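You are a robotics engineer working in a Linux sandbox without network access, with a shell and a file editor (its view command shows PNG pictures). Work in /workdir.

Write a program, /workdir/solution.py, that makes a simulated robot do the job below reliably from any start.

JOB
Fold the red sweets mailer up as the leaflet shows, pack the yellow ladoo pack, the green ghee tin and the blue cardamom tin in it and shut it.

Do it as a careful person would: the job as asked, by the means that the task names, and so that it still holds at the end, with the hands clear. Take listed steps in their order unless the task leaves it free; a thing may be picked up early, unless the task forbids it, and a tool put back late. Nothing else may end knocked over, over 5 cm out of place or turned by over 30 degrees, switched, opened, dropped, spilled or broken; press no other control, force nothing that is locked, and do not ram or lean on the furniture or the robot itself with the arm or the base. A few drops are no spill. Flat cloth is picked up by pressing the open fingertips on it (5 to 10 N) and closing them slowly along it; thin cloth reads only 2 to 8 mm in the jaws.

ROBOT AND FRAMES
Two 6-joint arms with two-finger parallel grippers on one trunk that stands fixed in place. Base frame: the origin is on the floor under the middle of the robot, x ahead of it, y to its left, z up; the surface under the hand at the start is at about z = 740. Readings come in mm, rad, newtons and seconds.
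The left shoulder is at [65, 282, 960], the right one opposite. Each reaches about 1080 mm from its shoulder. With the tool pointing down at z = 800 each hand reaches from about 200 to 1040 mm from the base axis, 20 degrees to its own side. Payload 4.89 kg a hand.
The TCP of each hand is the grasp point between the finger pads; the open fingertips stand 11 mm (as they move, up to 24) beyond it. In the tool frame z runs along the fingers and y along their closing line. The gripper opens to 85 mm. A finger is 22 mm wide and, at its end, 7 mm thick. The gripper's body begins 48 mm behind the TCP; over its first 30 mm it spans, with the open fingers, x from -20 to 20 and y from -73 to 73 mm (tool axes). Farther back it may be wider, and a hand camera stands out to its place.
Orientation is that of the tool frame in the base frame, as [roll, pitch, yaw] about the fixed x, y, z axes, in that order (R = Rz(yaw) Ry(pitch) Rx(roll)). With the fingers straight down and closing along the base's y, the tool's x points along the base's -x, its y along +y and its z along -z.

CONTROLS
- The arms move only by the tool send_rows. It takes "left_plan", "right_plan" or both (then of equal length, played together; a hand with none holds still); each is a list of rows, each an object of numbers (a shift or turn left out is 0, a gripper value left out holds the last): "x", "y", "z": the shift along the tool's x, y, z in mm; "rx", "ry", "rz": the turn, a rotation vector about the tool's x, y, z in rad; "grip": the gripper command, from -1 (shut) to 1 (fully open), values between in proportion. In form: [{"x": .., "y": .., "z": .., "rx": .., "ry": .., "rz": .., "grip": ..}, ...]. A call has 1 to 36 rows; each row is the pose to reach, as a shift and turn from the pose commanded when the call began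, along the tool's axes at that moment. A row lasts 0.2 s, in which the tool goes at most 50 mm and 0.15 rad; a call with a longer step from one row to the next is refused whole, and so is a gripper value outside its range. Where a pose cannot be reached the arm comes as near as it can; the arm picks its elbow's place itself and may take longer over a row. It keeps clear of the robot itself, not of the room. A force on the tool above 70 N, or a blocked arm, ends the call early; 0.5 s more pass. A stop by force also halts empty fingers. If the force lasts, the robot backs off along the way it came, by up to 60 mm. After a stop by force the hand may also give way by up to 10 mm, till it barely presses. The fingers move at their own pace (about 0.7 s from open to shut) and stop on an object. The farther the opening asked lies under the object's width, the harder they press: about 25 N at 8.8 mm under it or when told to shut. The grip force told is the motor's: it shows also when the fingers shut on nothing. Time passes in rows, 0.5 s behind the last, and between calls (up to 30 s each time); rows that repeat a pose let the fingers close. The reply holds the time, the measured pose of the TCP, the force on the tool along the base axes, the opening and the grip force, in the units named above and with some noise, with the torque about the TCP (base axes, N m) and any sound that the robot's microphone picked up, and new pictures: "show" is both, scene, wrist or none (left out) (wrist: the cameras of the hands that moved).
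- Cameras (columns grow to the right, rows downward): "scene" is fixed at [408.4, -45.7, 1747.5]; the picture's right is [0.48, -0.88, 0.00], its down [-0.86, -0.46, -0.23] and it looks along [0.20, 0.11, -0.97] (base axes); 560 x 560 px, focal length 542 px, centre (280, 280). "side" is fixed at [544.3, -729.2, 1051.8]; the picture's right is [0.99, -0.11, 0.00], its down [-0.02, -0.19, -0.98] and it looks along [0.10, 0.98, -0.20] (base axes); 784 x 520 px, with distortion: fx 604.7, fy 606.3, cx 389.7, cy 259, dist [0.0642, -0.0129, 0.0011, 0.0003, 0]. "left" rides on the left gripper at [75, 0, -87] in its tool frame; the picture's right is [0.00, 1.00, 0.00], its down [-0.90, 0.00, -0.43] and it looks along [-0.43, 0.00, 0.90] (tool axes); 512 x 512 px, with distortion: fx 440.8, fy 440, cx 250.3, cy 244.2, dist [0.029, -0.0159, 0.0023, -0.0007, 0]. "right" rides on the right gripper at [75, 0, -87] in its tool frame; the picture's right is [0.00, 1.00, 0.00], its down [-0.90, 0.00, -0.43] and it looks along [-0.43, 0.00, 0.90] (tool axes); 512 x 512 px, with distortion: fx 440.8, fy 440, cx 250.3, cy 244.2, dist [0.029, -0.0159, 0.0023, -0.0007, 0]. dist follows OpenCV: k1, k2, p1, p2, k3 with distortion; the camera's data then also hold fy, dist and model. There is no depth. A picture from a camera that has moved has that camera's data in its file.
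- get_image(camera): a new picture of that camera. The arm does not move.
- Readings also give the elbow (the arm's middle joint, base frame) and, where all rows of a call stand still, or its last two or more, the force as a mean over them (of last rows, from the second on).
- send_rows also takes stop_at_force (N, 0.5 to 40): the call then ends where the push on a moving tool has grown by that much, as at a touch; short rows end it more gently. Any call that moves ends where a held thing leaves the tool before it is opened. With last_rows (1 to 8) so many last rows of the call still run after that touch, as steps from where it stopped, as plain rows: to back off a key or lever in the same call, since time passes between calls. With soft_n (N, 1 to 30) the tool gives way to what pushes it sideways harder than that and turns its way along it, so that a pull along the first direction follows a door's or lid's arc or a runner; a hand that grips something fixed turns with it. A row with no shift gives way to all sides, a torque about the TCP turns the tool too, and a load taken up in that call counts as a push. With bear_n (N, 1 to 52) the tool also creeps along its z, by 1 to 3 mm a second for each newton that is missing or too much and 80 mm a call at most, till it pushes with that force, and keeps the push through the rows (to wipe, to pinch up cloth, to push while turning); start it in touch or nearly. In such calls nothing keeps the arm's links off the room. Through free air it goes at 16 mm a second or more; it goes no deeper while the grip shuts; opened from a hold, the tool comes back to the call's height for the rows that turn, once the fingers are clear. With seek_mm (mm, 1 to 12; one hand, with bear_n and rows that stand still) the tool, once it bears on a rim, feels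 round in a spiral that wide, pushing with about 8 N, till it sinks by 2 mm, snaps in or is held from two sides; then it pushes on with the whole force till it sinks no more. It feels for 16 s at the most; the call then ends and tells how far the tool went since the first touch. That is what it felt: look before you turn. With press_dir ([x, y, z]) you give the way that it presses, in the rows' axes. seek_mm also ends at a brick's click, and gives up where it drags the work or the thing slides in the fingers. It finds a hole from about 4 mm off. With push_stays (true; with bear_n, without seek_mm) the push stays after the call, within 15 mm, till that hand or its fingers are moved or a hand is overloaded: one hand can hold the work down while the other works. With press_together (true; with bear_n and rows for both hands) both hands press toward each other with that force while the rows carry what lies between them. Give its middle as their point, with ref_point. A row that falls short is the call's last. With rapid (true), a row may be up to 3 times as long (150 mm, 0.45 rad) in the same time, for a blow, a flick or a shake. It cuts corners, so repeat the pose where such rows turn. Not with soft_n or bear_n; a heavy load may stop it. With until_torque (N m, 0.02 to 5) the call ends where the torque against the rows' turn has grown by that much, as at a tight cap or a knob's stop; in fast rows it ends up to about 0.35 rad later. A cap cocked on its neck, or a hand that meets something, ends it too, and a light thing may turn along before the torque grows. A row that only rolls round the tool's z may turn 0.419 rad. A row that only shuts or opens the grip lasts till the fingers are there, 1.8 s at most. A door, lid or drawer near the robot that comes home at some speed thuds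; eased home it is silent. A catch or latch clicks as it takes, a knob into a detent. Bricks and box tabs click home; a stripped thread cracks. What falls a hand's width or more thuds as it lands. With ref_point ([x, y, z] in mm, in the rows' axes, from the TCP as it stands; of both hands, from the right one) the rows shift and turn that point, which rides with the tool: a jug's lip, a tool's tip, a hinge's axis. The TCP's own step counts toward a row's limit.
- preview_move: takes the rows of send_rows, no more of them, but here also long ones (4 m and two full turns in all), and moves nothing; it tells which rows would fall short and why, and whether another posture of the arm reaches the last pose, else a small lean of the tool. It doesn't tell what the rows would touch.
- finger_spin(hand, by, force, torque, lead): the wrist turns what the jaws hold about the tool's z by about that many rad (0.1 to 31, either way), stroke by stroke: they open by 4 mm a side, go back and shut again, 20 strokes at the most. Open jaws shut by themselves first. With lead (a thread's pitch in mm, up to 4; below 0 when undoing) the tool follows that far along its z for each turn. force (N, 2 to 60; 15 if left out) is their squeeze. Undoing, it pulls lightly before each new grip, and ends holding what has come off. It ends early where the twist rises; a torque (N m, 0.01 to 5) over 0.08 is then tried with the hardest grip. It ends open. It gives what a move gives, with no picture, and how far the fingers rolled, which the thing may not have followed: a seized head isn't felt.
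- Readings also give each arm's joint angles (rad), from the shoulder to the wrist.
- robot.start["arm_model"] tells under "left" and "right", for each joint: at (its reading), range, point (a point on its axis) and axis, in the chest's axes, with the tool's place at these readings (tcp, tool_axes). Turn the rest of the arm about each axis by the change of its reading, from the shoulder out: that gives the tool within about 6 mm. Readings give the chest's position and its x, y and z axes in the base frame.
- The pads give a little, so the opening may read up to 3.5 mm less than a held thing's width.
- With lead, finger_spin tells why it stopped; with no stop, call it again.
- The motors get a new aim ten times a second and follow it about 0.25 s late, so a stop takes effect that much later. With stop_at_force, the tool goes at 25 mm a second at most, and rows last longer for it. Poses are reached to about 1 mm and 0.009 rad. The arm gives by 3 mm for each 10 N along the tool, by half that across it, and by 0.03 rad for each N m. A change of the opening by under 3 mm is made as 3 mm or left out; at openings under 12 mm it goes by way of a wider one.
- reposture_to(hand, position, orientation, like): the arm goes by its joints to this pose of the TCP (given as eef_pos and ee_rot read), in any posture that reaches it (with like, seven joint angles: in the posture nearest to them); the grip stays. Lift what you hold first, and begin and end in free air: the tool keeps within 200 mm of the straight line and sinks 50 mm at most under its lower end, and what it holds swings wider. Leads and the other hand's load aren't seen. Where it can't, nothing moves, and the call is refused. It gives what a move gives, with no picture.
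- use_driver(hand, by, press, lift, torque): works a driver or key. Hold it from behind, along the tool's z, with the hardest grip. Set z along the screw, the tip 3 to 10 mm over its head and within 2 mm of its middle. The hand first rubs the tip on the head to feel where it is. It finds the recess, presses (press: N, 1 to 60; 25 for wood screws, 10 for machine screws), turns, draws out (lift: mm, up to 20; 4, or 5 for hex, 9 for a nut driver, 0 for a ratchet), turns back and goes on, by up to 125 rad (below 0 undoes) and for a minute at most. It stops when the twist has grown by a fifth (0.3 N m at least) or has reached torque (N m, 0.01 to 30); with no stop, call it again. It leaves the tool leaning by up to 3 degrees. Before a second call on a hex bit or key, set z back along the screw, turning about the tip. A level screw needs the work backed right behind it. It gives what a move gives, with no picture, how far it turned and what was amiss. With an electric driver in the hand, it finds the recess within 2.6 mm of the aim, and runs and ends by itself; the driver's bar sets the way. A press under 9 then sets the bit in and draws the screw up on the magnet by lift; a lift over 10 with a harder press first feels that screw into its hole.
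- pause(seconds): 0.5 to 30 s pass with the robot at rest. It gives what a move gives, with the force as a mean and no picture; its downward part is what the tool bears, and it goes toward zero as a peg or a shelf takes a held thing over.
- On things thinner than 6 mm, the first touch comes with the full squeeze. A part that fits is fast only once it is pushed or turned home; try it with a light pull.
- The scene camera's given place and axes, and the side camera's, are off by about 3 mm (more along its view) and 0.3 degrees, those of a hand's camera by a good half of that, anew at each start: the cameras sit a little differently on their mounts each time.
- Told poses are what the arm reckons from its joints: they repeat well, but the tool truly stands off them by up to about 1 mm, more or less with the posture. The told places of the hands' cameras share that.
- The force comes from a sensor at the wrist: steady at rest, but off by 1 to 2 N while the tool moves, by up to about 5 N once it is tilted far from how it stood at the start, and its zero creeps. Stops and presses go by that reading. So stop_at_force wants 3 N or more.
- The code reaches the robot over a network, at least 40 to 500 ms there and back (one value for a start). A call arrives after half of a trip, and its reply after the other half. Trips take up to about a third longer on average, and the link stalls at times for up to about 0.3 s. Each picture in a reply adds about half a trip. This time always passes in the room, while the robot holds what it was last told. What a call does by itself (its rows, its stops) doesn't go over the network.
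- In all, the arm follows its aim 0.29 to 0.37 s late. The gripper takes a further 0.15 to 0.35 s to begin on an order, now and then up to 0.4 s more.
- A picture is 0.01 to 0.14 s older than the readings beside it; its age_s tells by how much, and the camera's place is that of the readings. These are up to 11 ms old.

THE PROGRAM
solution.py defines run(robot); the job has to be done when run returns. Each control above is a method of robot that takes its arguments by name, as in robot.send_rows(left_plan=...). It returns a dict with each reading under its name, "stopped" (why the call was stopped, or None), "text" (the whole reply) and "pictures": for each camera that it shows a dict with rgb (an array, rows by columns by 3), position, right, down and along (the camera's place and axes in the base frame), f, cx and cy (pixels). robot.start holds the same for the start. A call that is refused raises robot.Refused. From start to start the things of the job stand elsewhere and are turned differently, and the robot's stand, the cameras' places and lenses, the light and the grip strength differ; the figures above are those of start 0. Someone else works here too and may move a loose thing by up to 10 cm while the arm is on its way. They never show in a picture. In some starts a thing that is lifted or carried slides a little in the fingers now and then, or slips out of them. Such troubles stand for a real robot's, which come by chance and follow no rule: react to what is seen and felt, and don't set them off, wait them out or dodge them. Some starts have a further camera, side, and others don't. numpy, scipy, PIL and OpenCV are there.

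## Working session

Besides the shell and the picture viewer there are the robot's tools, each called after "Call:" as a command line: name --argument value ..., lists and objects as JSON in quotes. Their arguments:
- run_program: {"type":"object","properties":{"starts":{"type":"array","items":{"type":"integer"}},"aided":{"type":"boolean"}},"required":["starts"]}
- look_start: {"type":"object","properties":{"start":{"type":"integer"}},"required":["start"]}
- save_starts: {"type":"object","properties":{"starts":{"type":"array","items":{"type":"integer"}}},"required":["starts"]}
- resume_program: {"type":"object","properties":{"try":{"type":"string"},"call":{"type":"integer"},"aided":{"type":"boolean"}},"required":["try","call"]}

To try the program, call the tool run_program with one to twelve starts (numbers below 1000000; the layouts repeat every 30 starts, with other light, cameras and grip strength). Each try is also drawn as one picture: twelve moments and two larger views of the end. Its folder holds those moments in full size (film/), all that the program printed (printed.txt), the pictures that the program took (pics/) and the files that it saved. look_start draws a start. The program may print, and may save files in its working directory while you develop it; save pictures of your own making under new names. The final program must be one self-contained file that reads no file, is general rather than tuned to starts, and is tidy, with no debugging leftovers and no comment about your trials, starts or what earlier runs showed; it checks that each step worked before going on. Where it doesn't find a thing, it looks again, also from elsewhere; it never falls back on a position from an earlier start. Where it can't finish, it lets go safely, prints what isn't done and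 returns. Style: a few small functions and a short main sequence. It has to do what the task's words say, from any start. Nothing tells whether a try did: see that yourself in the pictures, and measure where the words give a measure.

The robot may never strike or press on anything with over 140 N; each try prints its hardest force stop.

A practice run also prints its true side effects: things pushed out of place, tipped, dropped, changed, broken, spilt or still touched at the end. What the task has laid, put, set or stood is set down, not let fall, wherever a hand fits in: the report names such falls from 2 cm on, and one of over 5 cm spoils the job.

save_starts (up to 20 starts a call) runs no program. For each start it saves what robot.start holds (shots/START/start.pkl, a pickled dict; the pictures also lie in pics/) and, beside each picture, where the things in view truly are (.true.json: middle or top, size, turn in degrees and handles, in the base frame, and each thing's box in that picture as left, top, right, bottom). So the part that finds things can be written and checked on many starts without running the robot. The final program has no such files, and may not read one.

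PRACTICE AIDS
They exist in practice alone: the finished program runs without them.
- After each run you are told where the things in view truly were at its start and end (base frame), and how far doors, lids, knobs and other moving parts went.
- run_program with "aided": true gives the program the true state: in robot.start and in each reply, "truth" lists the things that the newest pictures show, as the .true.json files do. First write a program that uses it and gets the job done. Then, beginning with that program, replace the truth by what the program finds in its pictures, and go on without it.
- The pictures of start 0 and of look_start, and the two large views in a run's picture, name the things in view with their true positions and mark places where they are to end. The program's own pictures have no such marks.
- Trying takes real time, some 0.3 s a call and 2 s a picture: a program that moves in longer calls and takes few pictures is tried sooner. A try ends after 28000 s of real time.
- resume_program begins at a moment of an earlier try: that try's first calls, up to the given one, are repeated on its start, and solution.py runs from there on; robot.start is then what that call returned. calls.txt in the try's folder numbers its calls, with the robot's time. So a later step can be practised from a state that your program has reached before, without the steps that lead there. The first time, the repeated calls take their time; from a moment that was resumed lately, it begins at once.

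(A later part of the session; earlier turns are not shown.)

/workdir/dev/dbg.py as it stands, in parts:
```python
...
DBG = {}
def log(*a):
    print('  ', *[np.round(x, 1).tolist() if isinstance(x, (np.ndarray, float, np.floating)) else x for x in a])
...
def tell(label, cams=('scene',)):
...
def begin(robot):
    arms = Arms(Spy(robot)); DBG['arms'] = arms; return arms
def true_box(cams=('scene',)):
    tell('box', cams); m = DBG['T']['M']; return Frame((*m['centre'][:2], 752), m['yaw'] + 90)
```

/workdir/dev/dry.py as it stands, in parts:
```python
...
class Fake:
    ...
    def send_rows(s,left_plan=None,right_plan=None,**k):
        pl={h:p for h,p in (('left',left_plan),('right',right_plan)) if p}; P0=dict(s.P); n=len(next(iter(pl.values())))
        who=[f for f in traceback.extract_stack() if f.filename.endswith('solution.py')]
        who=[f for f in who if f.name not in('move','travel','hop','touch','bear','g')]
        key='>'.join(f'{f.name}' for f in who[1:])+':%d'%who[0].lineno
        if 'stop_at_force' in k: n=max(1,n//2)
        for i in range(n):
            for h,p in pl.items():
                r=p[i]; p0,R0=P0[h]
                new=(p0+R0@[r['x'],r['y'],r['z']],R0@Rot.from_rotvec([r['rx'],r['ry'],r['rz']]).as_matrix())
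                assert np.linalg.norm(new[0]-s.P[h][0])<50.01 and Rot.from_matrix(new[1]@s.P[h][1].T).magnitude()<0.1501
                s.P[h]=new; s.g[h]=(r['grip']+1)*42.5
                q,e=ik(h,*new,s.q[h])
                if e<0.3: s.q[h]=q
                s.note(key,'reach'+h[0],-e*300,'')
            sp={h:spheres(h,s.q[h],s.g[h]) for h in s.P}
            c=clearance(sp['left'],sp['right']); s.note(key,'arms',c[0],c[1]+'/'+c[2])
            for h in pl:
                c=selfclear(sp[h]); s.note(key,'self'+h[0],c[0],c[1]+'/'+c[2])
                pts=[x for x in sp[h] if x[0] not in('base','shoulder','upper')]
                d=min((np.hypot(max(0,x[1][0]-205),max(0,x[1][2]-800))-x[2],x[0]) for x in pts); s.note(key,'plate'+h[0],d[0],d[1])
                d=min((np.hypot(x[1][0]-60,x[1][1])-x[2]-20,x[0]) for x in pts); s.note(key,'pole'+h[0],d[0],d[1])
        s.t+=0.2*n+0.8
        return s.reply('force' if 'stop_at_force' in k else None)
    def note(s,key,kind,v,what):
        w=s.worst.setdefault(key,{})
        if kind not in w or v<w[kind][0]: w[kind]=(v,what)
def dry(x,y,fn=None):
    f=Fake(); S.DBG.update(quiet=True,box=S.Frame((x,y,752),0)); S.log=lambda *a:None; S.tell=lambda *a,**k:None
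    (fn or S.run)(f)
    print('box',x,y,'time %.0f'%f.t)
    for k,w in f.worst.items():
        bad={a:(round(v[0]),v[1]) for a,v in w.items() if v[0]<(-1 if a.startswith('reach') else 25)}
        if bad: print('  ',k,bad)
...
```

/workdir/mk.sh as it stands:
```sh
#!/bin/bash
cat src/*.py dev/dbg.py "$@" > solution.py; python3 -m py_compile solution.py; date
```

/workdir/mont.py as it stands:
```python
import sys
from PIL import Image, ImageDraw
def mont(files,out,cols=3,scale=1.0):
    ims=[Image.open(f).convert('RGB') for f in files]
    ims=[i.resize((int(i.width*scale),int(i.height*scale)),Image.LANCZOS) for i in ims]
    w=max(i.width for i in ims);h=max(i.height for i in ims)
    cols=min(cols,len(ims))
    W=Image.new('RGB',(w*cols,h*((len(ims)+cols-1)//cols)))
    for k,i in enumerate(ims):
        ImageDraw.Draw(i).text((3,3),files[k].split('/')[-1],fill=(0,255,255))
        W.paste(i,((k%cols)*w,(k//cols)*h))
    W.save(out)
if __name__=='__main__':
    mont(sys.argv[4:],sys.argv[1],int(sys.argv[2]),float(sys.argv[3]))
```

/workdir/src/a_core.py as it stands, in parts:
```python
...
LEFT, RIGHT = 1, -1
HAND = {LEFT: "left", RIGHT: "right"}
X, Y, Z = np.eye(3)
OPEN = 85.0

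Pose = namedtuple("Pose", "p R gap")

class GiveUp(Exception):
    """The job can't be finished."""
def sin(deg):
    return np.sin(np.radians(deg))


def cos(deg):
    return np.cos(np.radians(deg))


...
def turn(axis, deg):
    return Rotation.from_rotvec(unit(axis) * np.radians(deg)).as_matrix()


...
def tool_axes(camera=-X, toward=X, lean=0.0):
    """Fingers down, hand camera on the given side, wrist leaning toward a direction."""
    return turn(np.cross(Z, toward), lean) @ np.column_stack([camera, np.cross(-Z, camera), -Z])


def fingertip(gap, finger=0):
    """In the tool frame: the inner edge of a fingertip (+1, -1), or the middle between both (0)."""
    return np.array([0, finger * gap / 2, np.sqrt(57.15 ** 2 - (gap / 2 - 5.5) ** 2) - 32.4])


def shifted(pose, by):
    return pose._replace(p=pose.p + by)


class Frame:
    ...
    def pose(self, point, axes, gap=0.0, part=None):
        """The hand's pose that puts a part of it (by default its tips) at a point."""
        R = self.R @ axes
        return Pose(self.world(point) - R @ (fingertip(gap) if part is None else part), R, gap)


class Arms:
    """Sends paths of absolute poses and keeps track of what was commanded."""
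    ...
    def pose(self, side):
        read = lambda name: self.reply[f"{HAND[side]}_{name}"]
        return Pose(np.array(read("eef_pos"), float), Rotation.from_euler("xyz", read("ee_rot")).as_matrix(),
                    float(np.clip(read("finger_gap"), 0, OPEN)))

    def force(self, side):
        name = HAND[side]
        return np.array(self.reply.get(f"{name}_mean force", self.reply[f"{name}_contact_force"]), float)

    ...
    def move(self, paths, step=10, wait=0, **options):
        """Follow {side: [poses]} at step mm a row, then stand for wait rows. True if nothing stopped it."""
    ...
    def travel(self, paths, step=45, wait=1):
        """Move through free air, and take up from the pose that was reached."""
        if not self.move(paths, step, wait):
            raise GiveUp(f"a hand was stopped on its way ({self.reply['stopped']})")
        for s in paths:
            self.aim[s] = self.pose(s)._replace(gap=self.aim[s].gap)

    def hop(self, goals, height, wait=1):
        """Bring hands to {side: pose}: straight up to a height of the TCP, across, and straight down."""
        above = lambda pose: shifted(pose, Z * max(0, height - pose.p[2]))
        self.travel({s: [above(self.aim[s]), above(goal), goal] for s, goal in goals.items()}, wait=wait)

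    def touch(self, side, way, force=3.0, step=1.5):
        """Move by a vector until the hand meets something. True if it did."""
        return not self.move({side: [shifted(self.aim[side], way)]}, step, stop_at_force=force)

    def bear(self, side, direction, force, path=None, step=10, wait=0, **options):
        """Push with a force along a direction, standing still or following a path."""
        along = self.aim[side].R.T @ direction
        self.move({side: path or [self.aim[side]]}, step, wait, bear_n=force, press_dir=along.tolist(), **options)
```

```bash
cd /workdir
cat > src/c_fold.py <<'E'


# ---------------------------------------------------------------- folding the tray

# A panel that lies flat: the hand that raises it, its outward direction, a point of its crease,
# its length from there, and the push that grips its free edge.
Flap = namedtuple("Flap", "hand out crease length push")
FRONT_WALL = Flap(RIGHT, -X, np.array([-59, -30, 0]), 63, 8)
BACK_EAR = {s: Flap(s, s * Y, np.array([83, s * 90, 0]), 54.5, 5) for s in HAND}
SIDE_WALL = {s: Flap(s, s * Y, np.array([0, s * 93.2, 0]), 130.2, 4.5) for s in HAND}
CLEAR = 130          # TCP height over the board that clears the tray's walls
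FLANK = fingertip(0) - 11 * X        # the shut fingertips' edge on the side away from the camera


def hold(arms, box, side, spot, lean=20, force=25):
    """Press the mailer on the board with one hand's shut fingertips, and leave the hand there."""
    axes = tool_axes(side * Y, side * Y, lean)
    arms.hop({side: box.pose((*spot, 15), axes)}, box.origin[2] + CLEAR, wait=2)
    if not arms.touch(side, -16 * Z, 4, step=2.5):
        raise GiveUp("the mailer's floor is not where it was seen")
    arms.bear(side, -Z, force, wait=3, push_stays=True)


def retire(arms, box, *sides):
    """Lift hands straight up, then park them on their own sides."""
    up = {s: shifted(arms.aim[s], Z * max(0, box.origin[2] + CLEAR - arms.aim[s].p[2])) for s in sides}
    arms.travel({s: [up[s], box.pose((0, s * 230, 170), tool_axes(s * Y), 0.0)] for s in sides})


def behind(box, flap, angle, lean, depth=0.0, beyond=0.0):
    """The shut hand with its flank behind a flap, the tip a depth past the flap's free edge."""
    axes = tool_axes(flap.out, flap.out, lean)
    ray, back = flap.out * cos(angle) + Z * sin(angle), flap.out * sin(angle) - Z * cos(angle)
    edge = flap.crease + 1.5 * (Z + back) + ray * (flap.length + beyond)
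    return box.pose(edge + depth * (axes[:, 2] if angle + lean < 90 else -ray), axes, 0.0, FLANK)


def loosen(arms, box, flap, angle=26):
    """Lift a flat flap by the friction of a finger on its edge, so that it stays a little off the board."""
    side, inward = flap.hand, -box.R @ flap.out
    arms.hop({side: shifted(behind(box, flap, 0, 5, beyond=5), 6 * Z)}, box.origin[2] + CLEAR, wait=2)
    arms.touch(side, -11 * Z, step=1.2)
    arms.move({side: [shifted(arms.aim[side], 0.5 * Z + 2 * inward)]}, wait=2)
    idle = arms.force(side)
    push = lambda: (idle - arms.force(side)) @ inward
    for _ in range(8):
        arms.move({side: [shifted(arms.aim[side], inward * min(1.5, (flap.push - push()) / 3))]}, wait=2)
        if push() > flap.push - 1:
            break
    offset = arms.aim[side].p - behind(box, flap, 0, 5).p
    log("loosen", push(), box.R.T @ offset)
    arms.move({side: [shifted(behind(box, flap, a, 5), offset) for a in np.linspace(0, angle, 7)[1:]]}, step=6, wait=1)
    tell("lifted")
    arms.travel({side: [shifted(arms.aim[side], -14 * inward)]})


def fold_over(arms, box, flap, end):
    """Get a finger under a loosened flap and fold it to an angle."""
    side = flap.hand
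    arms.travel({side: [shifted(behind(box, flap, 0, 28, beyond=6), 2.5 * Z)]}, step=20)
    tell("loose")
    arc = [behind(box, flap, a, np.clip(175 - a, 5, 28), np.clip(a / 4 + 3, 5, 13)) for a in np.linspace(8, end, 20)]
    arms.move({side: arc}, step=12, wait=2)
    tell("folded")
    arms.move({side: arc[-3:6:-2] + [shifted(arc[7], box.R @ flap.out * 20)]}, step=30)


def fold_front_ear(arms, box, side):
    """Sweep a fingertip round an ear of the raised front wall, well past square."""
    axes, path = tool_axes(-X, side * Y, 25), []
    for a in range(-20, 171, 10):
        wall = np.interp(a, (0, 60, 120, 170), (72, 80, 72, 60))
        up, inner = -X * cos(wall) + Z * sin(wall), X * sin(wall) + Z * cos(wall)
        back = side * Y * sin(a) - inner * cos(a)
        on_ear = -59 * X + side * 90 * Y + 34 * up + 36 * (side * Y * cos(a) + inner * sin(a))
        path.append(box.pose(on_ear + (1.5 + 11 * abs(back[0]) + 5 * abs(back[1])) * back, axes))
    arms.hop({side: path[0]}, box.origin[2] + CLEAR, wait=0)
    for k in (8, 12, 16):
        arms.move({side: path[k - 8 if k == 8 else k - 4:k]}, step=20, wait=1)
        tell(f"ear {k * 10 - 30}")
    arms.move({side: path[16:]}, step=20, wait=2)
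    tell("ear over")
    arms.move({side: path[:7:-2]}, step=25)


def raise_back_wall(arms, box):
    """Pinch the left back ear, swing the wall up by it and press the ear on the floor."""
    def at(angle, gap):
        spot = 59 * X + 89 * Y + 2 * Z + turn(-Y, angle) @ np.array([36, 0, 30])
        return box.pose(spot, tool_axes(-X, X, 40 - angle * 2 / 3), gap, part=np.array([0, 0, 6]))

    arms.hop({LEFT: shifted(at(0, 40), box.R @ np.array([35, 0, 42]))}, box.origin[2] + CLEAR, wait=0)
    arms.move({LEFT: [at(0, 40)]}, step=15, wait=1)
    arms.move({LEFT: [at(0, 0)]}, wait=3)
    log("gap", arms.pose(LEFT).gap)
    tell("pinched")
    arms.move({LEFT: [at(a, 0) for a in range(6, 46, 6)]}, wait=1)
    tell("42")
    arms.move({LEFT: [at(a, 0) for a in range(48, 91, 6)]}, wait=1)
    tell("90")
    arms.bear(LEFT, -Z, 20, wait=5, push_stays=True)
E
cat > dev/m1.py <<'E'


def run(robot):
    arms = begin(robot); box = DBG.get('box') or true_box()
    retire(arms, box, LEFT, RIGHT)
    hold(arms, box, LEFT, (35, 20), 25)
    loosen(arms, box, FRONT_WALL)
    fold_over(arms, box, FRONT_WALL, 142); tell('rest')
    fold_front_ear(arms, box, RIGHT); tell('rest')
    loosen(arms, box, BACK_EAR[RIGHT])
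    fold_over(arms, box, BACK_EAR[RIGHT], 170); tell('rest')
    retire(arms, box, LEFT, RIGHT)
    hold(arms, box, RIGHT, (30, -25), 20)
    fold_front_ear(arms, box, LEFT); tell('rest')
    loosen(arms, box, BACK_EAR[LEFT])
    fold_over(arms, box, BACK_EAR[LEFT], 170); tell('rest')
    retire(arms, box, LEFT)
    hold(arms, box, RIGHT, (-8, -30), 15)
    raise_back_wall(arms, box); tell('held')
    retire(arms, box, RIGHT); tell('end', ('scene', 'side', 'right'))
E
./mk.sh dev/m1.py; python3 -m dev.dry 600 219 571 275 411 280 411 130
```

```text
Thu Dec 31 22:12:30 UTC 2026
box 600.0 219.0 time 165
box 571.0 275.0 time 165
   fold_over:287 {'poler': (11, 'elbow')}
box 411.0 280.0 time 165
   loosen:286 {'arms': (4, 'upper/cam'), 'poler': (22, 'elbow')}
   fold_over:287 {'arms': (-47, 'upper/w3'), 'plater': (0, 'cam'), 'poler': (13, 'elbow')}
   fold_front_ear:288 {'arms': (-42, 'upper/w3')}
box 411.0 130.0 time 165
   fold_over:287 {'plater': (0, 'cam'), 'poler': (-20, 'w2')}
   fold_front_ear:288 {'poler': (-4, 'w2')}
   fold_front_ear:293 {'selfl': (24, 'upper/w2')}
```

Call:
run_program --starts '[0]' --aided true

```text
start 0: the program ran to its end; ended at 159 s after 101 calls; force stops 0; side effects: mailer is still touched; mailer left side is still touched; picture: runs/015_start0/film.png
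truly, at the start (base frame, mm): red sweets mailer middle [600.0, 219.0, 753.0], turned -89.0 degrees; yellow ladoo pack middle [768.0, -110.0, 770.0], turned 34.0 degrees; red sweets mailer inside top [604.0, 219.0, 755.0], turned -89.0 degrees; green ghee tin middle [697.0, 12.0, 770.0], turned 160.0 degrees; blue cardamom tin middle [580.0, -134.0, 767.0], turned -45.0 degrees; red sweets mailer left front ear middle [508.0, 333.0, 753.0], turned to -0.0 degrees (shut 90.0, open 0.0); red sweets mailer front wall middle [509.0, 217.0, 753.0], turned to 0.0 degrees (shut 90.0, open 0.0); red sweets mailer left outer wall middle [597.0, 344.0, 753.0], turned to 0.0 degrees (shut 90.0, open 0.0); red sweets mailer left wall top middle [597.0, 378.0, 753.0], turned to -0.0 degrees (shut 90.0, open 0.0); red sweets mailer left inner wall middle [596.0, 413.0, 753.0], turned to -0.0 degrees (shut 90.0, open 0.0); red sweets mailer left back ear middle [687.0, 336.0, 753.0], turned to 0.0 degrees (shut 90.0, open 0.0); red sweets mailer back wall middle [690.0, 220.0, 753.0], turned to -0.0 degrees (shut 90.0, open 0.0); red sweets mailer right front ear middle [512.0, 101.0, 753.0], turned to -0.0 degrees (shut 90.0, open 0.0); red sweets mailer right outer wall middle [602.0, 94.0, 753.0], turned to 0.0 degrees (shut 90.0, open 0.0); pale packing board middle [684.0, 145.0, 746.0], turned -89.0 degrees; red sweets mailer right inner wall middle [603.0, 24.0, 753.0], turned to -0.0 degrees (shut 90.0, open 0.0)
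truly, at the end (base frame, mm): red sweets mailer middle [603.0, 219.0, 753.0], turned -88.0 degrees; yellow ladoo pack middle [768.0, -110.0, 770.0], turned 34.0 degrees; red sweets mailer inside top [607.0, 220.0, 755.0], turned -88.0 degrees; green ghee tin middle [698.0, 12.0, 770.0], turned 159.0 degrees; blue cardamom tin middle [581.0, -134.0, 767.0], turned -45.0 degrees; red sweets mailer left outer wall middle [600.0, 344.0, 753.0], turned to 0.0 degrees (shut 90.0, open 0.0); red sweets mailer left back ear middle [689.0, 338.0, 756.0], turned to 6.0 degrees (shut 90.0, open 0.0); red sweets mailer left wall top middle [598.0, 379.0, 753.0], turned to -0.0 degrees (shut 90.0, open 0.0); red sweets mailer left inner wall middle [597.0, 413.0, 753.0], turned to -0.0 degrees (shut 90.0, open 0.0); red sweets mailer back wall middle [694.0, 222.0, 753.0], turned to 0.0 degrees (shut 90.0, open 0.0); red sweets mailer left front ear middle [511.0, 333.0, 753.0], turned to 0.0 degrees (shut 90.0, open 0.0); red sweets mailer front wall middle [513.0, 217.0, 753.0], turned to 0.0 degrees (shut 90.0, open 0.0); red sweets mailer left lid wing middle [780.0, 330.0, 753.0], turned to 0.0 degrees (shut 90.0, open 0.0); pale packing board middle [685.0, 145.0, 746.0], turned -89.0 degrees; red sweets mailer lid middle [783.0, 225.0, 753.0], turned to -0.0 degrees (shut 90.0, open 0.0); red sweets mailer right inner wall middle [609.0, 25.0, 753.0], turned to -0.0 degrees (shut 90.0, open 0.0)
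truly, parts that move: red sweets mailer left front ear turns from 90 (shut) to 0 (open) degrees: -0 at the start, -0 to -0 on the way, 0 at the end; red sweets mailer front wall turns from 90 (shut) to 0 (open) degrees: 0 at the start, 0 to 0.1 on the way, 0 at the end; red sweets mailer left outer wall turns from 90 (shut) to 0 (open) degrees: 0 at the start, 0 to 0 on the way, 0 at the end; red sweets mailer left wall top turns from 90 (shut) to 0 (open) degrees: -0 at the start, -0 to -0 on the way, -0 at the end; red sweets mailer left inner wall turns from 90 (shut) to 0 (open) degrees: -0 at the start, -0 to -0 on the way, -0 at the end; red sweets mailer left back ear turns from 90 (shut) to 0 (open) degrees: 0 at the start, 0 to 26 on the way, 6 at the end; red sweets mailer back wall turns from 90 (shut) to 0 (open) degrees: -0 at the start, -0 to -0 on the way, 0 at the end; red sweets mailer right front ear turns from 90 (shut) to 0 (open) degrees: -0 at the start, -0 to -0 on the way, 0 at the end
[1] box: M[600,219,753] y-89.0 t0  | L[0,0,0] R[0,0,0]
   loosen 6.1 [4.4, 0.0, 1.6]
[18] lifted: M[602,219,753] y-88.0 t0  | L[-2,2,23] R[-1,0,-1]
[21] loose: M[602,219,753] y-88.0 t0  | L[-2,1,23] R[0,-1,4]
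[23] folded: M[603,219,753] y-88.0 t0  | L[-2,1,26] R[-1,-1,0]
[25] rest: M[603,219,753] y-88.0 t0  | L[-2,1,25] R[0,0,0]
[28] ear 50: M[603,219,753] y-88.0 t0  | L[-3,1,26] R[0,-1,0]
[30] ear 90: M[603,219,753] y-88.0 t0  | L[-2,1,26] R[-1,0,-1]
[32] ear 130: M[603,219,753] y-88.0 t0  | L[-2,1,26] R[1,0,0]
[34] ear over: M[603,219,753] y-88.0 t0  | L[-2,1,26] R[1,0,-1]
[36] rest: M[603,219,753] y-88.0 t0  | L[-2,1,26] R[0,0,0]
   loosen 6.7 [-0.2, 2.7, 2.8]
[45] lifted: M[603,219,753] y-88.0 t0 rbe=26 | L[-2,1,26] R[-1,-4,0]
[48] loose: M[603,219,753] y-88.0 t0 rbe=7 | L[-2,1,24] R[-4,5,18]
[50] folded: M[603,219,753] y-88.0 t0 rbe=6 | L[-2,1,25] R[-1,-2,5]
[52] rest: M[603,219,753] y-88.0 t0 rbe=6 | L[-2,1,25] R[0,0,0]
[59] ear 50: M[602,219,753] y-88.0 t0 rbe=6 | L[-1,1,2] R[-6,-3,25]
[61] ear 90: M[603,219,753] y-88.0 t0 rbe=6 | L[0,1,2] R[-7,-4,26]
[63] ear 130: M[603,219,753] y-88.0 t0 rbe=6 | L[-1,0,2] R[-6,-4,26]
[65] ear over: M[603,219,753] y-88.0 t0 rbe=6 | L[0,0,2] R[-6,-3,25]
[67] rest: M[603,219,753] y-88.0 t0 rbe=6 | L[0,-1,2] R[-6,-3,25]
   loosen 7.5 [-0.0, -0.7, 1.7]
[76] lifted: M[603,219,753] y-88.0 t0 lbe=26 rbe=6 | L[0,2,1] R[-6,-3,25]
[79] loose: M[603,219,753] y-88.0 t0 lbe=7 rbe=6 | L[-4,-2,20] R[-5,-3,24]
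[81] folded: M[603,219,753] y-88.0 t0 lbe=6 rbe=6 | L[0,1,3] R[-6,-3,25]
[83] rest: M[603,219,753] y-88.0 t0 lbe=6 rbe=6 | L[-1,0,2] R[-6,-3,25]
   gap 0.0
[91] pinched: M[603,219,753] y-88.0 t0 lbe=6 | L[-1,-2,2] R[-6,-4,25]
[93] 42: M[603,219,753] y-88.0 t0 lbe=6 rbe=6 | L[0,-1,1] R[-6,-4,25]
[95] 90: M[603,219,753] y-88.0 t0 lbe=6 | L[0,1,0] R[-6,-4,25]
[97] held: M[603,219,753] y-88.0 t0 lbe=6 | L[-3,0,11] R[-5,-3,25]
[101] end: M[603,219,753] y-88.0 t0 lbe=6 | L[-6,-1,20] R[-1,1,-1]
```

```bash
cd /workdir; python3 - <<'E'
import re
s=open('src/c_fold.py').read()
s=s.replace('''FLANK = fingertip(0) - 11 * X        # the shut fingertips' edge on the side away from the camera
''','''HOOK = 44.0          # opening of a hand that works with its outer finger alone
''')
a=s.index('def behind'); b=s.index('def fold_front_ear')
s=s[:a]+'''def behind(box, flap, angle, lean, depth=0.0, beyond=0.0):
    """The half-open hand with its outer finger's pad behind a flap, the tip a depth past the flap's free edge."""
    axes = tool_axes(-X if flap.out[1] else flap.hand * Y, flap.out, lean)
    ray, back = flap.out * cos(angle) + Z * sin(angle), flap.out * sin(angle) - Z * cos(angle)
    edge = flap.crease + 1.5 * (Z + back) + ray * (flap.length + beyond)
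    return box.pose(edge + depth * (axes[:, 2] if angle + lean < 90 else -ray), axes, HOOK,
                    fingertip(HOOK, np.sign(axes[:, 1] @ flap.out)))


def loosen(arms, box, flap, angle=28):
    """Lift a flat flap by the friction of a pad on its edge, so that it stays a little off the board.

    Returns how far the edge and the board were felt from where they were seen."""
    side, inward = flap.hand, -box.R @ flap.out
    arms.hop({side: shifted(behind(box, flap, 0, 8, beyond=5), 7 * Z)}, box.origin[2] + CLEAR, wait=2)
    arms.touch(side, -11 * Z, step=1.2)
    arms.move({side: [shifted(arms.aim[side], 0.4 * Z + 2 * inward)]}, wait=2)
    idle = arms.force(side)
    push = lambda: (idle - arms.force(side)) @ inward
    for _ in range(8):
        arms.move({side: [shifted(arms.aim[side], inward * min(1.5, (flap.push - push()) / 3))]}, wait=2)
        if push() > flap.push - 1:
            break
    offset = arms.aim[side].p - behind(box, flap, 0, 8).p
    felt = offset - inward * push() / 3
    log("loosen", push(), box.R.T @ offset)
    arms.move({side: [shifted(behind(box, flap, a, 8), offset) for a in np.linspace(0, angle, 7)[1:]]}, step=6, wait=1)
    tell("lifted")
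    arms.travel({side: [shifted(arms.aim[side], -16 * inward)]}, wait=0)
    return felt


def fold_over(arms, box, flap, end, lean=22):
    """Loosen a flat flap, get a finger under it and fold it to an angle."""
    side, felt = flap.hand, loosen(arms, box, flap)
    arms.move({side: [shifted(behind(box, flap, 0, lean, beyond=6), felt + 1.3 * Z)]}, step=12, wait=1)
    tell("loose")
    arc = [shifted(behind(box, flap, a, np.clip(178 - a, 10, lean), np.clip(a / 5 + 3, 5, 13), -0.7), felt)
           for a in np.linspace(8, end, 22)]
    arms.move({side: arc[:6]}, step=12, wait=1)
    tell("hooked")
    arms.move({side: arc[6:]}, step=12, wait=2)
    tell("folded")
    arms.move({side: arc[-3:6:-2] + [shifted(arc[7], box.R @ flap.out * 15)]}, step=30)


'''+s[b:]
s=s.replace("np.array([-59, -30, 0])","np.array([-59, -32, 0])")
open('src/c_fold.py','w').write(s)
m=open('dev/m1.py').read()
m=re.sub(r'    loosen\(.*\n','',m).replace("(35, 20), 25)","(35, 20), 25); tell('held')")
open('dev/m1.py','w').write(m)
E
./mk.sh dev/m1.py; python3 -m dev.dry 600 219 601 77 460 275 460 75
```

```text
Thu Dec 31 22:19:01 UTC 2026
box 600.0 219.0 time 168
   fold_over:296 {'arms': (0, 'link/link')}
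   fold_over:300 {'arms': (0, 'link/link')}
box 601.0 77.0 time 168
   fold_over:296 {'arms': (0, 'link/link')}
   fold_over:300 {'arms': (0, 'link/link')}
box 460.0 275.0 time 168
   fold_over:294 {'poler': (16, 'elbow')}
   fold_over:296 {'arms': (0, 'link/link')}
   fold_over:300 {'arms': (0, 'link/link')}
box 460.0 75.0 time 168
   fold_over:296 {'arms': (0, 'link/link')}
   fold_over:300 {'arms': (0, 'link/link')}
```

Call:
run_program --starts '[0]' --aided true

```text
start 0: the program ran to its end; ended at 173 s after 114 calls; force stops 0; side effects: mailer left back ear is still touched; picture: runs/016_start0/film.png
truly, at the start (base frame, mm): red sweets mailer middle [600.0, 219.0, 753.0], turned -89.0 degrees; yellow ladoo pack middle [768.0, -110.0, 770.0], turned 34.0 degrees; red sweets mailer inside top [604.0, 219.0, 755.0], turned -89.0 degrees; green ghee tin middle [697.0, 12.0, 770.0], turned 160.0 degrees; blue cardamom tin middle [580.0, -134.0, 767.0], turned -45.0 degrees; red sweets mailer left front ear middle [508.0, 333.0, 753.0], turned to -0.0 degrees (shut 90.0, open 0.0); red sweets mailer front wall middle [509.0, 217.0, 753.0], turned to 0.0 degrees (shut 90.0, open 0.0); red sweets mailer left outer wall middle [597.0, 344.0, 753.0], turned to 0.0 degrees (shut 90.0, open 0.0); red sweets mailer left wall top middle [597.0, 378.0, 753.0], turned to -0.0 degrees (shut 90.0, open 0.0); red sweets mailer left inner wall middle [596.0, 413.0, 753.0], turned to -0.0 degrees (shut 90.0, open 0.0); red sweets mailer left back ear middle [687.0, 336.0, 753.0], turned to 0.0 degrees (shut 90.0, open 0.0); red sweets mailer back wall middle [690.0, 220.0, 753.0], turned to -0.0 degrees (shut 90.0, open 0.0); red sweets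 mailer right front ear middle [512.0, 101.0, 753.0], turned to -0.0 degrees (shut 90.0, open 0.0); red sweets mailer right outer wall middle [602.0, 94.0, 753.0], turned to 0.0 degrees (shut 90.0, open 0.0); pale packing board middle [684.0, 145.0, 746.0], turned -89.0 degrees; red sweets mailer right inner wall middle [603.0, 24.0, 753.0], turned to -0.0 degrees (shut 90.0, open 0.0)
truly, at the end (base frame, mm): red sweets mailer middle [592.0, 217.0, 753.0], turned -86.0 degrees; yellow ladoo pack middle [768.0, -110.0, 770.0], turned 34.0 degrees; red sweets mailer inside top [596.0, 218.0, 755.0], turned -86.0 degrees; green ghee tin middle [698.0, 13.0, 770.0], turned 160.0 degrees; blue cardamom tin middle [580.0, -134.0, 767.0], turned -45.0 degrees; red sweets mailer left back ear middle [633.0, 311.0, 792.0], turned to 88.5 degrees (shut 90.0, open 0.0); red sweets mailer left outer wall middle [584.0, 342.0, 753.0], turned to 0.0 degrees (shut 90.0, open 0.0); red sweets mailer left lid wing middle [693.0, 330.0, 864.0], turned to 0.0 degrees (shut 90.0, open 0.0); red sweets mailer left wall top middle [581.0, 377.0, 753.0], turned to 0.0 degrees (shut 90.0, open 0.0); red sweets mailer back wall middle [664.0, 222.0, 782.0], turned to 65.9 degrees (shut 90.0, open 0.0); red sweets mailer left inner wall middle [579.0, 411.0, 754.0], turned to 0.0 degrees (shut 90.0, open 0.0); red sweets mailer lid middle [700.0, 224.0, 863.0], turned to -0.0 degrees (shut 90.0, open 0.0); red sweets mailer left front ear middle [495.0, 328.0, 754.0], turned to 0.0 degrees (shut 90.0, open 0.0); red sweets mailer front wall middle [502.0, 212.0, 754.0], turned to 0.0 degrees (shut 90.0, open 0.0); red sweets mailer right lid wing middle [707.0, 119.0, 864.0], turned to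 0.0 degrees (shut 90.0, open 0.0); pale packing board middle [685.0, 145.0, 746.0], turned -89.0 degrees
truly, parts that move: red sweets mailer left front ear turns from 90 (shut) to 0 (open) degrees: -0 at the start, -0 to -0 on the way, 0 at the end; red sweets mailer front wall turns from 90 (shut) to 0 (open) degrees: 0 at the start, 0 to 0.1 on the way, 0 at the end; red sweets mailer left outer wall turns from 90 (shut) to 0 (open) degrees: 0 at the start, 0 to 0 on the way, 0 at the end; red sweets mailer left wall top turns from 90 (shut) to 0 (open) degrees: -0 at the start, -0 to -0 on the way, 0 at the end; red sweets mailer left inner wall turns from 90 (shut) to 0 (open) degrees: -0 at the start, -0 to -0 on the way, 0 at the end; red sweets mailer left back ear turns from 90 (shut) to 0 (open) degrees: 0 at the start, 0 to 170 on the way, 88.5 at the end; red sweets mailer back wall turns from 90 (shut) to 0 (open) degrees: -0 at the start, -0 to 65.9 on the way, 65.9 at the end; red sweets mailer right front ear turns from 90 (shut) to 0 (open) degrees: -0 at the start, -0 to 0.4 on the way, 0.4 at the end
[1] box: M[600,219,753] y-89.0 t0  | L[0,0,0] R[0,0,0]
[6] held: M[600,219,753] y-89.0 t0  | L[-5,0,20] R[-1,0,0]
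   loosen 2.9 [9.0, -0.3, 1.3]
[19] lifted: M[600,219,753] y-89.0 t0  | L[-5,-1,25] R[0,0,0]
[22] loose: M[600,219,753] y-89.0 t0  | L[-5,-1,25] R[-1,-1,1]
[24] hooked: M[600,219,753] y-89.0 t0  | L[-5,-1,25] R[-1,0,-2]
[26] folded: M[600,219,753] y-89.0 t0  | L[-5,-1,25] R[-1,0,0]
[28] rest: M[600,219,753] y-89.0 t0  | L[-5,-1,25] R[0,0,-1]
[31] ear 50: M[600,219,753] y-89.0 t0  | L[-4,-1,25] R[0,-1,0]
[33] ear 90: M[600,219,753] y-89.0 t0  | L[-4,-1,25] R[0,0,0]
[35] ear 130: M[600,219,753] y-89.0 t0  | L[-5,-1,25] R[0,0,0]
[37] ear over: M[600,219,753] y-89.0 t0  | L[-4,-1,25] R[0,-1,0]
[39] rest: M[600,219,753] y-89.0 t0  | L[-4,0,24] R[-1,0,0]
   loosen 3.2 [-0.4, 5.4, 1.3]
[52] lifted: M[600,219,753] y-89.0 t0  | L[-4,0,25] R[-1,0,-1]
[55] loose: M[600,219,753] y-89.0 t0  | L[-4,0,24] R[-1,1,5]
[57] hooked: M[600,219,753] y-89.0 t0  | L[-3,-1,24] R[0,0,-1]
[59] folded: M[601,219,753] y-89.0 t0  | L[-3,-1,25] R[0,-1,0]
[61] rest: M[601,219,753] y-89.0 t0  | L[-3,0,24] R[0,0,0]
[68] ear 50: M[601,219,753] y-89.0 t0  | L[-1,0,1] R[-6,-4,25]
[70] ear 90: M[601,219,753] y-89.0 t0  | L[-1,1,2] R[-6,-4,25]
[72] ear 130: M[601,219,753] y-89.0 t0  | L[0,0,2] R[-6,-4,25]
[74] ear over: M[601,219,753] y-89.0 t0  | L[0,0,1] R[-6,-4,25]
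[76] rest: M[601,219,753] y-89.0 t0  | L[-1,-1,2] R[-6,-4,25]
   loosen 5.7 [-0.3, -3.2, 0.4]
[87] lifted: M[601,219,753] y-89.0 t0 lbe=28 | L[1,3,1] R[-5,-4,24]
[90] loose: M[601,219,753] y-89.0 t0 lbe=8 | L[0,0,2] R[-5,-3,24]
[92] hooked: M[601,219,753] y-89.0 t0 lbe=47 | L[0,2,2] R[-5,-3,25]
[94] folded: M[601,219,753] y-89.0 t0 lbe=170 | L[0,1,2] R[-5,-3,24]
[96] rest: M[601,219,753] y-89.0 t0 lbe=91 | L[0,0,1] R[-4,-3,24]
   gap 2.9
[104] pinched: M[601,219,753] y-89.0 t0 lbe=90 | L[0,-1,2] R[-5,-4,25]
[106] 42: M[598,220,754] y-87.0 t0 bw=28 lbe=90 | L[12,9,-5] R[-11,-5,25]
[108] 90: M[595,219,753] y-85.0 t0 bw=65 lbe=89 | L[11,11,15] R[-12,-6,24]
[110] held: M[595,219,753] y-85.0 t0 bw=66 lbe=88 | L[10,11,19] R[-12,-6,24]
[114] end: M[592,217,753] y-86.0 t0 bw=66 lbe=88 | L[5,6,20] R[-1,1,-1]
```

```bash
cd /workdir
python3 - <<'E'
import json,glob
names=set()
for s in range(30):
    T={}
    for f in glob.glob(f'shots/{s}/pics/*.true.json'):
        d=json.load(open(f)); d=d if isinstance(d,list) else d.get('things',d)
        for t in d: T[t['name']]=t
    names|=set(T)
print([n for n in names if 'mailer' not in n])
E
python3 mont.py v/m.png 6 0.5 $(for s in 0 1 2 3 4 5 6 7 8 9 10 11 12 13 14 15 16 17; do ls shots/$s/pics/*scene.png; done)
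```

```text
['green ghee tin', 'blue cardamom tin', 'yellow ladoo pack', 'pale packing board', 'teal t-shirt']
```

View /workdir/v/m.png

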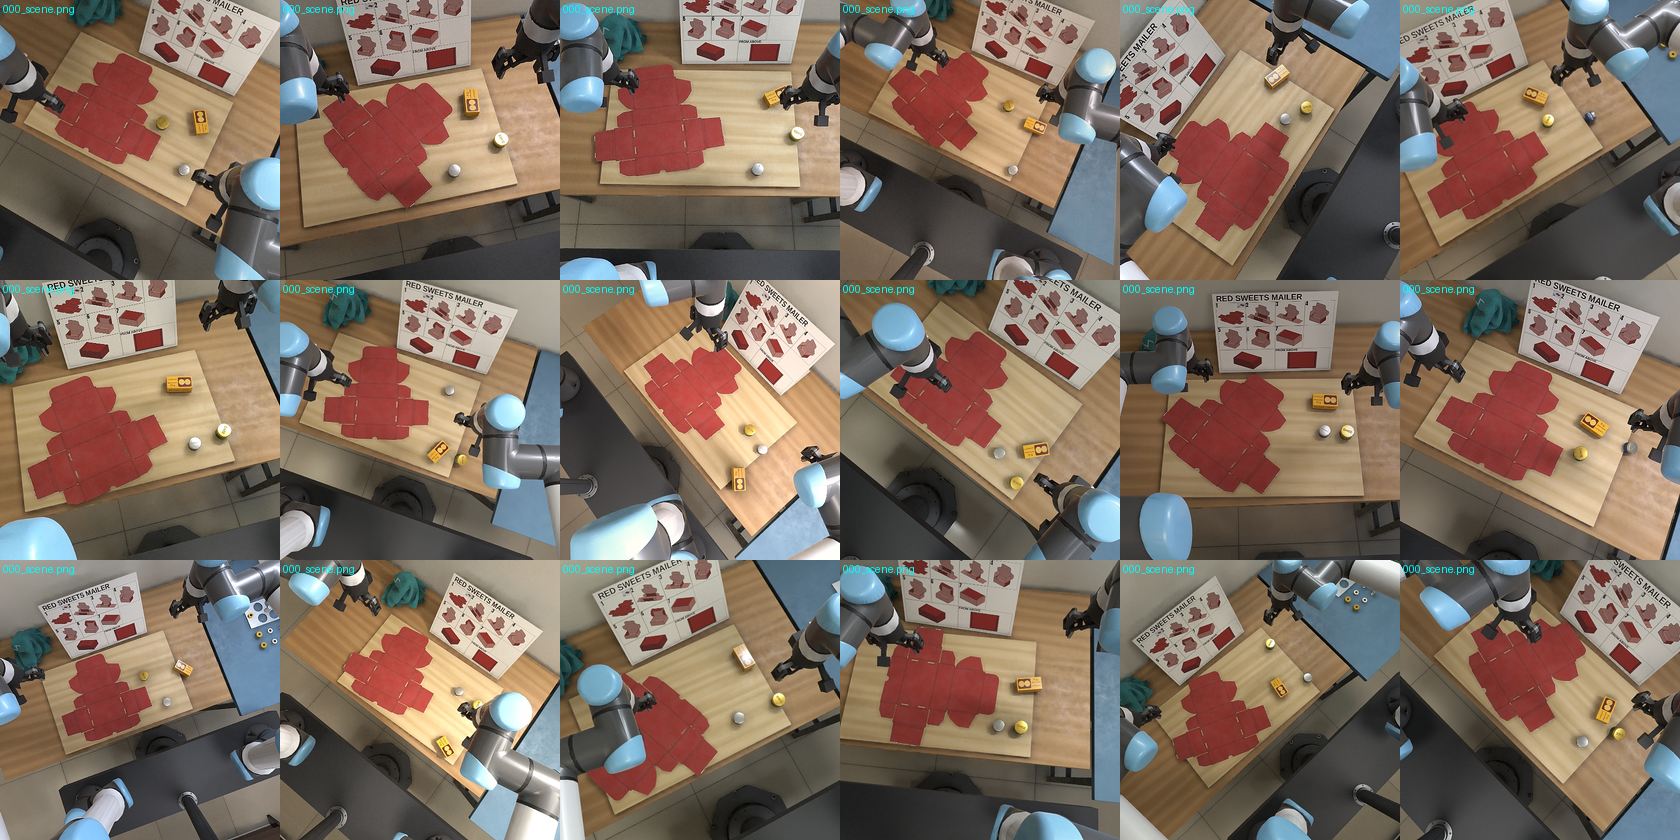

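```bash
cd /workdir; python3 - <<'E'
s=open('src/c_fold.py').read()
a=s.index('    arms.hop({side: shifted(behind(box, flap, 0, 8, beyond=5)'); b=s.index('    log("loosen"')
s=s[:a]+'''    arms.hop({side: shifted(behind(box, flap, 0, 8, beyond=4), 3 * Z)}, box.origin[2] + CLEAR, wait=3)
    idle = arms.force(side)
    arms.lean_on(side, -Z, 1.8, idle, first=3.5)
    push = arms.lean_on(side, inward, flap.push + 1, idle, first=4.5)
    offset = arms.aim[side].p - behind(box, flap, 0, 8).p
    felt = offset - inward * push / STIFFNESS + 0.5 * Z
'''+s[b:]
s=s.replace('log("loosen", push(), box.R.T @ offset)','log("loosen", push, box.R.T @ offset)')
s=s.replace("felt + 1.3 * Z","felt + 1.9 * Z")
a=s.index('    def at(angle, gap)'); b=s.index('    arms.move({LEFT: [at(0, 40)]}')
s=s[:a]+'''    def at(angle, gap):
        spot = np.array([59, 90, 1.5]) + turn(Y, -angle) @ np.array([44, 0, 34])
        return box.pose(spot, tool_axes(-X, X, 62 - angle), gap, part=np.zeros(3))

    arms.hop({LEFT: shifted(at(0, 40), 45 * Z)}, box.origin[2] + CLEAR, wait=0)
'''+s[b:]
open('src/c_fold.py','w').write(s)
c=open('src/a_core.py').read()
c=c.replace('OPEN = 85.0\n','OPEN = 85.0\nSTIFFNESS = 3.2      # N per mm of an arm that pushes on something rigid\n')
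c=c.replace('''    def bear(self''','''    def lean_on(self, side, direction, force, idle, first, tries=7):
        """Step along a direction until the hand, at rest, pushes with about a force. Returns the push."""
        step = first
        for _ in range(tries):
            self.move({side: [shifted(self.aim[side], step * direction)]}, wait=2)
            push = (idle - self.force(side)) @ direction
            log("  lean", step, push, self.pose(side).p - self.aim[side].p)
            if abs(push - force) < 1:
                break
            step = min(1.5, (force - push) / STIFFNESS)
        return push

    def bear(self''')
open('src/a_core.py','w').write(c)
d=open('dev/dry.py').read()
d=d.replace("        s.t+=0.2*n","""                d=min(((s.leaf+0.577*(x[1][2]-740)-x[1][0])*0.866-x[2],x[0]) for x in pts); s.note(key,'leaflet'+h[0],d[0],d[1])
        s.t+=0.2*n""").replace("f=Fake(); ","f=Fake(); f.leaf=x+345; ").replace("'touch','bear','g')","'touch','bear','g','lean_on')")
d=d.replace("S.tell=lambda *a,**k:None","S.tell=lambda *a,**k:None; S.Arms.lean_on=lambda self,side,direction,force,idle,first,**k:(self.move({side:[S.shifted(self.aim[side],first*direction)]},wait=8),force)[1]")
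open('dev/dry.py','w').write(d)
m=open('dev/m1.py').read()
m=m.replace("""box = DBG.get('box') or true_box()
    retire(arms, box, LEFT, RIGHT)
    hold(arms, box, LEFT, (35, 20), 25); tell('held')""","""box = DBG.get('box') or true_box()
    retire(arms, box, LEFT, RIGHT)
    hold(arms, box, LEFT, (35, 30), 25); tell('held')""").replace("(30, -25), 20","(30, -32), 20")
open('dev/m1.py','w').write(m)
E
./mk.sh dev/m1.py; python3 -m dev.dry 600 219 601 77 441 225 441 75
```

```text
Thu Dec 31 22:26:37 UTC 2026
box 600.0 219.0 time 141
   fold_over:304 {'arms': (13, 'link/link')}
   fold_over:308 {'arms': (15, 'link/link')}
box 601.0 77.0 time 141
   fold_over:304 {'arms': (13, 'link/link')}
   fold_over:308 {'arms': (15, 'link/link')}
   raise_back_wall:311 {'reachl': (-640, '')}
box 441.0 225.0 time 141
   fold_over:304 {'arms': (13, 'link/link')}
   fold_over:308 {'arms': (15, 'link/link')}
box 441.0 75.0 time 141
   fold_over:304 {'arms': (13, 'link/link')}
   fold_over:308 {'arms': (15, 'link/link')}
```

Call:
run_program --starts '[0]' --aided true

```text
start 0: the program ran to its end; ended at 157 s after 104 calls; force stops 0; side effects: mailer left back ear is still touched; picture: runs/017_start0/film.png
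truly, at the start (base frame, mm): red sweets mailer middle [600.0, 219.0, 753.0], turned -89.0 degrees; yellow ladoo pack middle [768.0, -110.0, 770.0], turned 34.0 degrees; red sweets mailer inside top [604.0, 219.0, 755.0], turned -89.0 degrees; green ghee tin middle [697.0, 12.0, 770.0], turned 160.0 degrees; blue cardamom tin middle [580.0, -134.0, 767.0], turned -45.0 degrees; red sweets mailer left front ear middle [508.0, 333.0, 753.0], turned to -0.0 degrees (shut 90.0, open 0.0); red sweets mailer front wall middle [509.0, 217.0, 753.0], turned to 0.0 degrees (shut 90.0, open 0.0); red sweets mailer left outer wall middle [597.0, 344.0, 753.0], turned to 0.0 degrees (shut 90.0, open 0.0); red sweets mailer left wall top middle [597.0, 378.0, 753.0], turned to -0.0 degrees (shut 90.0, open 0.0); red sweets mailer left inner wall middle [596.0, 413.0, 753.0], turned to -0.0 degrees (shut 90.0, open 0.0); red sweets mailer left back ear middle [687.0, 336.0, 753.0], turned to 0.0 degrees (shut 90.0, open 0.0); red sweets mailer back wall middle [690.0, 220.0, 753.0], turned to -0.0 degrees (shut 90.0, open 0.0); red sweets mailer right front ear middle [512.0, 101.0, 753.0], turned to -0.0 degrees (shut 90.0, open 0.0); red sweets mailer right outer wall middle [602.0, 94.0, 753.0], turned to 0.0 degrees (shut 90.0, open 0.0); pale packing board middle [684.0, 145.0, 746.0], turned -89.0 degrees; red sweets mailer right inner wall middle [603.0, 24.0, 753.0], turned to -0.0 degrees (shut 90.0, open 0.0)
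truly, at the end (base frame, mm): red sweets mailer middle [601.0, 220.0, 753.0], turned -87.0 degrees; yellow ladoo pack middle [768.0, -110.0, 770.0], turned 34.0 degrees; red sweets mailer inside top [605.0, 220.0, 755.0], turned -87.0 degrees; green ghee tin middle [697.0, 14.0, 770.0], turned 160.0 degrees; blue cardamom tin middle [580.0, -134.0, 767.0], turned -45.0 degrees; red sweets mailer left back ear middle [631.0, 311.0, 785.0], turned to 89.3 degrees (shut 90.0, open 0.0); red sweets mailer left outer wall middle [595.0, 345.0, 753.0], turned to 0.0 degrees (shut 90.0, open 0.0); red sweets mailer left wall top middle [593.0, 379.0, 753.0], turned to -0.0 degrees (shut 90.0, open 0.0); red sweets mailer left lid wing middle [661.0, 328.0, 874.0], turned to 0.0 degrees (shut 90.0, open 0.0); red sweets mailer back wall middle [661.0, 223.0, 785.0], turned to 87.3 degrees (shut 90.0, open 0.0); red sweets mailer left inner wall middle [592.0, 414.0, 753.0], turned to -0.0 degrees (shut 90.0, open 0.0); red sweets mailer lid middle [665.0, 223.0, 874.0], turned to -0.1 degrees (shut 90.0, open 0.0); red sweets mailer left front ear middle [506.0, 332.0, 753.0], turned to 0.0 degrees (shut 90.0, open 0.0); red sweets mailer front wall middle [511.0, 216.0, 753.0], turned to 0.0 degrees (shut 90.0, open 0.0); red sweets mailer right lid wing middle [670.0, 117.0, 874.0], turned to 0.0 degrees (shut 90.0, open 0.0); red sweets mailer right back ear middle [639.0, 132.0, 785.0], turned to 92.0 degrees (shut 90.0, open 0.0)
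truly, parts that move: red sweets mailer left front ear turns from 90 (shut) to 0 (open) degrees: -0 at the start, -0 to -0 on the way, 0 at the end; red sweets mailer front wall turns from 90 (shut) to 0 (open) degrees: 0 at the start, 0 to 0 on the way, 0 at the end; red sweets mailer left outer wall turns from 90 (shut) to 0 (open) degrees: 0 at the start, 0 to 0 on the way, 0 at the end; red sweets mailer left wall top turns from 90 (shut) to 0 (open) degrees: -0 at the start, -0 to -0 on the way, -0 at the end; red sweets mailer left inner wall turns from 90 (shut) to 0 (open) degrees: -0 at the start, -0 to -0 on the way, -0 at the end; red sweets mailer left back ear turns from 90 (shut) to 0 (open) degrees: 0 at the start, 0 to 169.2 on the way, 89.3 at the end; red sweets mailer back wall turns from 90 (shut) to 0 (open) degrees: -0 at the start, -0 to 87.3 on the way, 87.3 at the end; red sweets mailer right front ear turns from 90 (shut) to 0 (open) degrees: -0 at the start, -0 to -0 on the way, 0 at the end
, -0.5]
[17] lifted: M[602,219,753] y-88.0 t0  | L[-2,1,24] R[-1,1,-1]
[20] loose: M[602,219,753] y-88.0 t0  | L[-1,1,24] R[0,-1,2]
[22] hooked: M[602,219,753] y-88.0 t0  | L[-1,1,24] R[0,0,0]
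[24] folded: M[602,219,753] y-88.0 t0  | L[-1,1,24] R[-1,0,0]
[26] rest: M[602,219,753] y-88.0 t0  | L[-1,1,24] R[0,-1,0]
[29] ear 50: M[602,219,753] y-88.0 t0  | L[-1,1,26] R[-1,-1,0]
[31] ear 90: M[602,219,753] y-88.0 t0  | L[-1,1,26] R[0,0,0]
[33] ear 130: M[602,219,753] y-88.0 t0  | L[-2,1,26] R[1,-1,0]
[35] ear over: M[602,219,753] y-88.0 t0  | L[-1,1,26] R[0,0,0]
[37] rest: M[602,219,753] y-88.0 t0  | L[-1,1,26] R[0,1,-1]
     lean 3.5 3.3 [0.5, 0.4, 1.2]
     lean -0.5 2.4 [0.5, 0.3, 0.8]
     lean 4.5 1.3 [0.2, -0.2, 0.7]
     lean 1.5 2.9 [0.1, -0.6, 0.8]
     lean 1.0 4.0 [0.2, -1.4, 0.8]
     lean 0.6 5.6 [0.1, -1.7, 0.7]
   loosen 5.6 [-0.2, 3.5, -0.1]
[46] lifted: M[602,219,753] y-88.0 t0 rbe=28 | L[-1,2,24] R[-1,-5,0]
[49] loose: M[602,219,753] y-88.0 t0 rbe=8 | L[-1,2,26] R[-2,1,6]
[51] hooked: M[602,219,753] y-88.0 t0 rbe=47 | L[-2,1,26] R[0,-2,-1]
[53] folded: M[602,219,753] y-88.0 t0 rbe=171 | L[-1,1,26] R[-1,-1,0]
[55] rest: M[602,219,753] y-88.0 t0 rbe=92 | L[-1,2,26] R[-1,0,0]
[62] ear 50: M[601,219,753] y-88.0 t0 rbe=92 | L[-1,0,1] R[-7,-3,25]
[64] ear 90: M[601,219,753] y-88.0 t0 rbe=92 | L[0,0,1] R[-6,-3,25]
[66] ear 130: M[602,219,753] y-88.0 t0 rbe=92 | L[0,0,2] R[-6,-3,25]
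[68] ear over: M[602,219,753] y-88.0 t0 rbe=92 | L[-1,1,1] R[-6,-3,25]
[70] rest: M[602,219,753] y-88.0 t0 rbe=92 | L[-1,0,2] R[-6,-3,25]
     lean 3.5 1.6 [0.6, 0.1, 0.3]
     lean 4.5 2.2 [0.3, 0.4, 0.5]
     lean 1.2 3.5 [0.4, 1.4, 0.4]
     lean 0.8 5.4 [0.6, 1.7, 0.4]
   loosen 5.4 [-0.1, -2.3, -0.6]
[77] lifted: M[602,219,753] y-88.0 t0 lbe=27 rbe=92 | L[2,3,1] R[-6,-3,25]
[80] loose: M[602,219,753] y-88.0 t0 lbe=8 rbe=92 | L[0,0,2] R[-4,-2,24]
[82] hooked: M[602,219,753] y-88.0 t0 lbe=48 rbe=92 | L[-1,1,1] R[-4,-2,24]
[84] folded: M[602,219,753] y-88.0 t0 lbe=169 rbe=92 | L[0,0,2] R[-4,-1,24]
[86] rest: M[602,219,753] y-88.0 t0 lbe=90 rbe=92 | L[0,-1,2] R[-4,-2,24]
   gap 3.2
[94] pinched: M[602,219,753] y-88.0 t0 lbe=90 rbe=92 | L[-3,-1,3] R[-6,-4,25]
[96] 42: M[601,220,753] y-88.0 t0 bw=39 lbe=90 rbe=92 | L[5,3,-6] R[-7,-3,26]
[98] 90: M[601,220,753] y-87.0 t0 bw=86 lbe=89 rbe=92 | L[5,5,-2] R[-7,-3,26]
[100] held: M[601,220,753] y-87.0 t0 bw=87 lbe=89 rbe=92 | L[-3,6,17] R[-6,-2,25]
[104] end: M[601,220,753] y-87.0 t0 bw=87 lbe=89 rbe=92 | L[-5,5,21] R[-1,1,-1]
```

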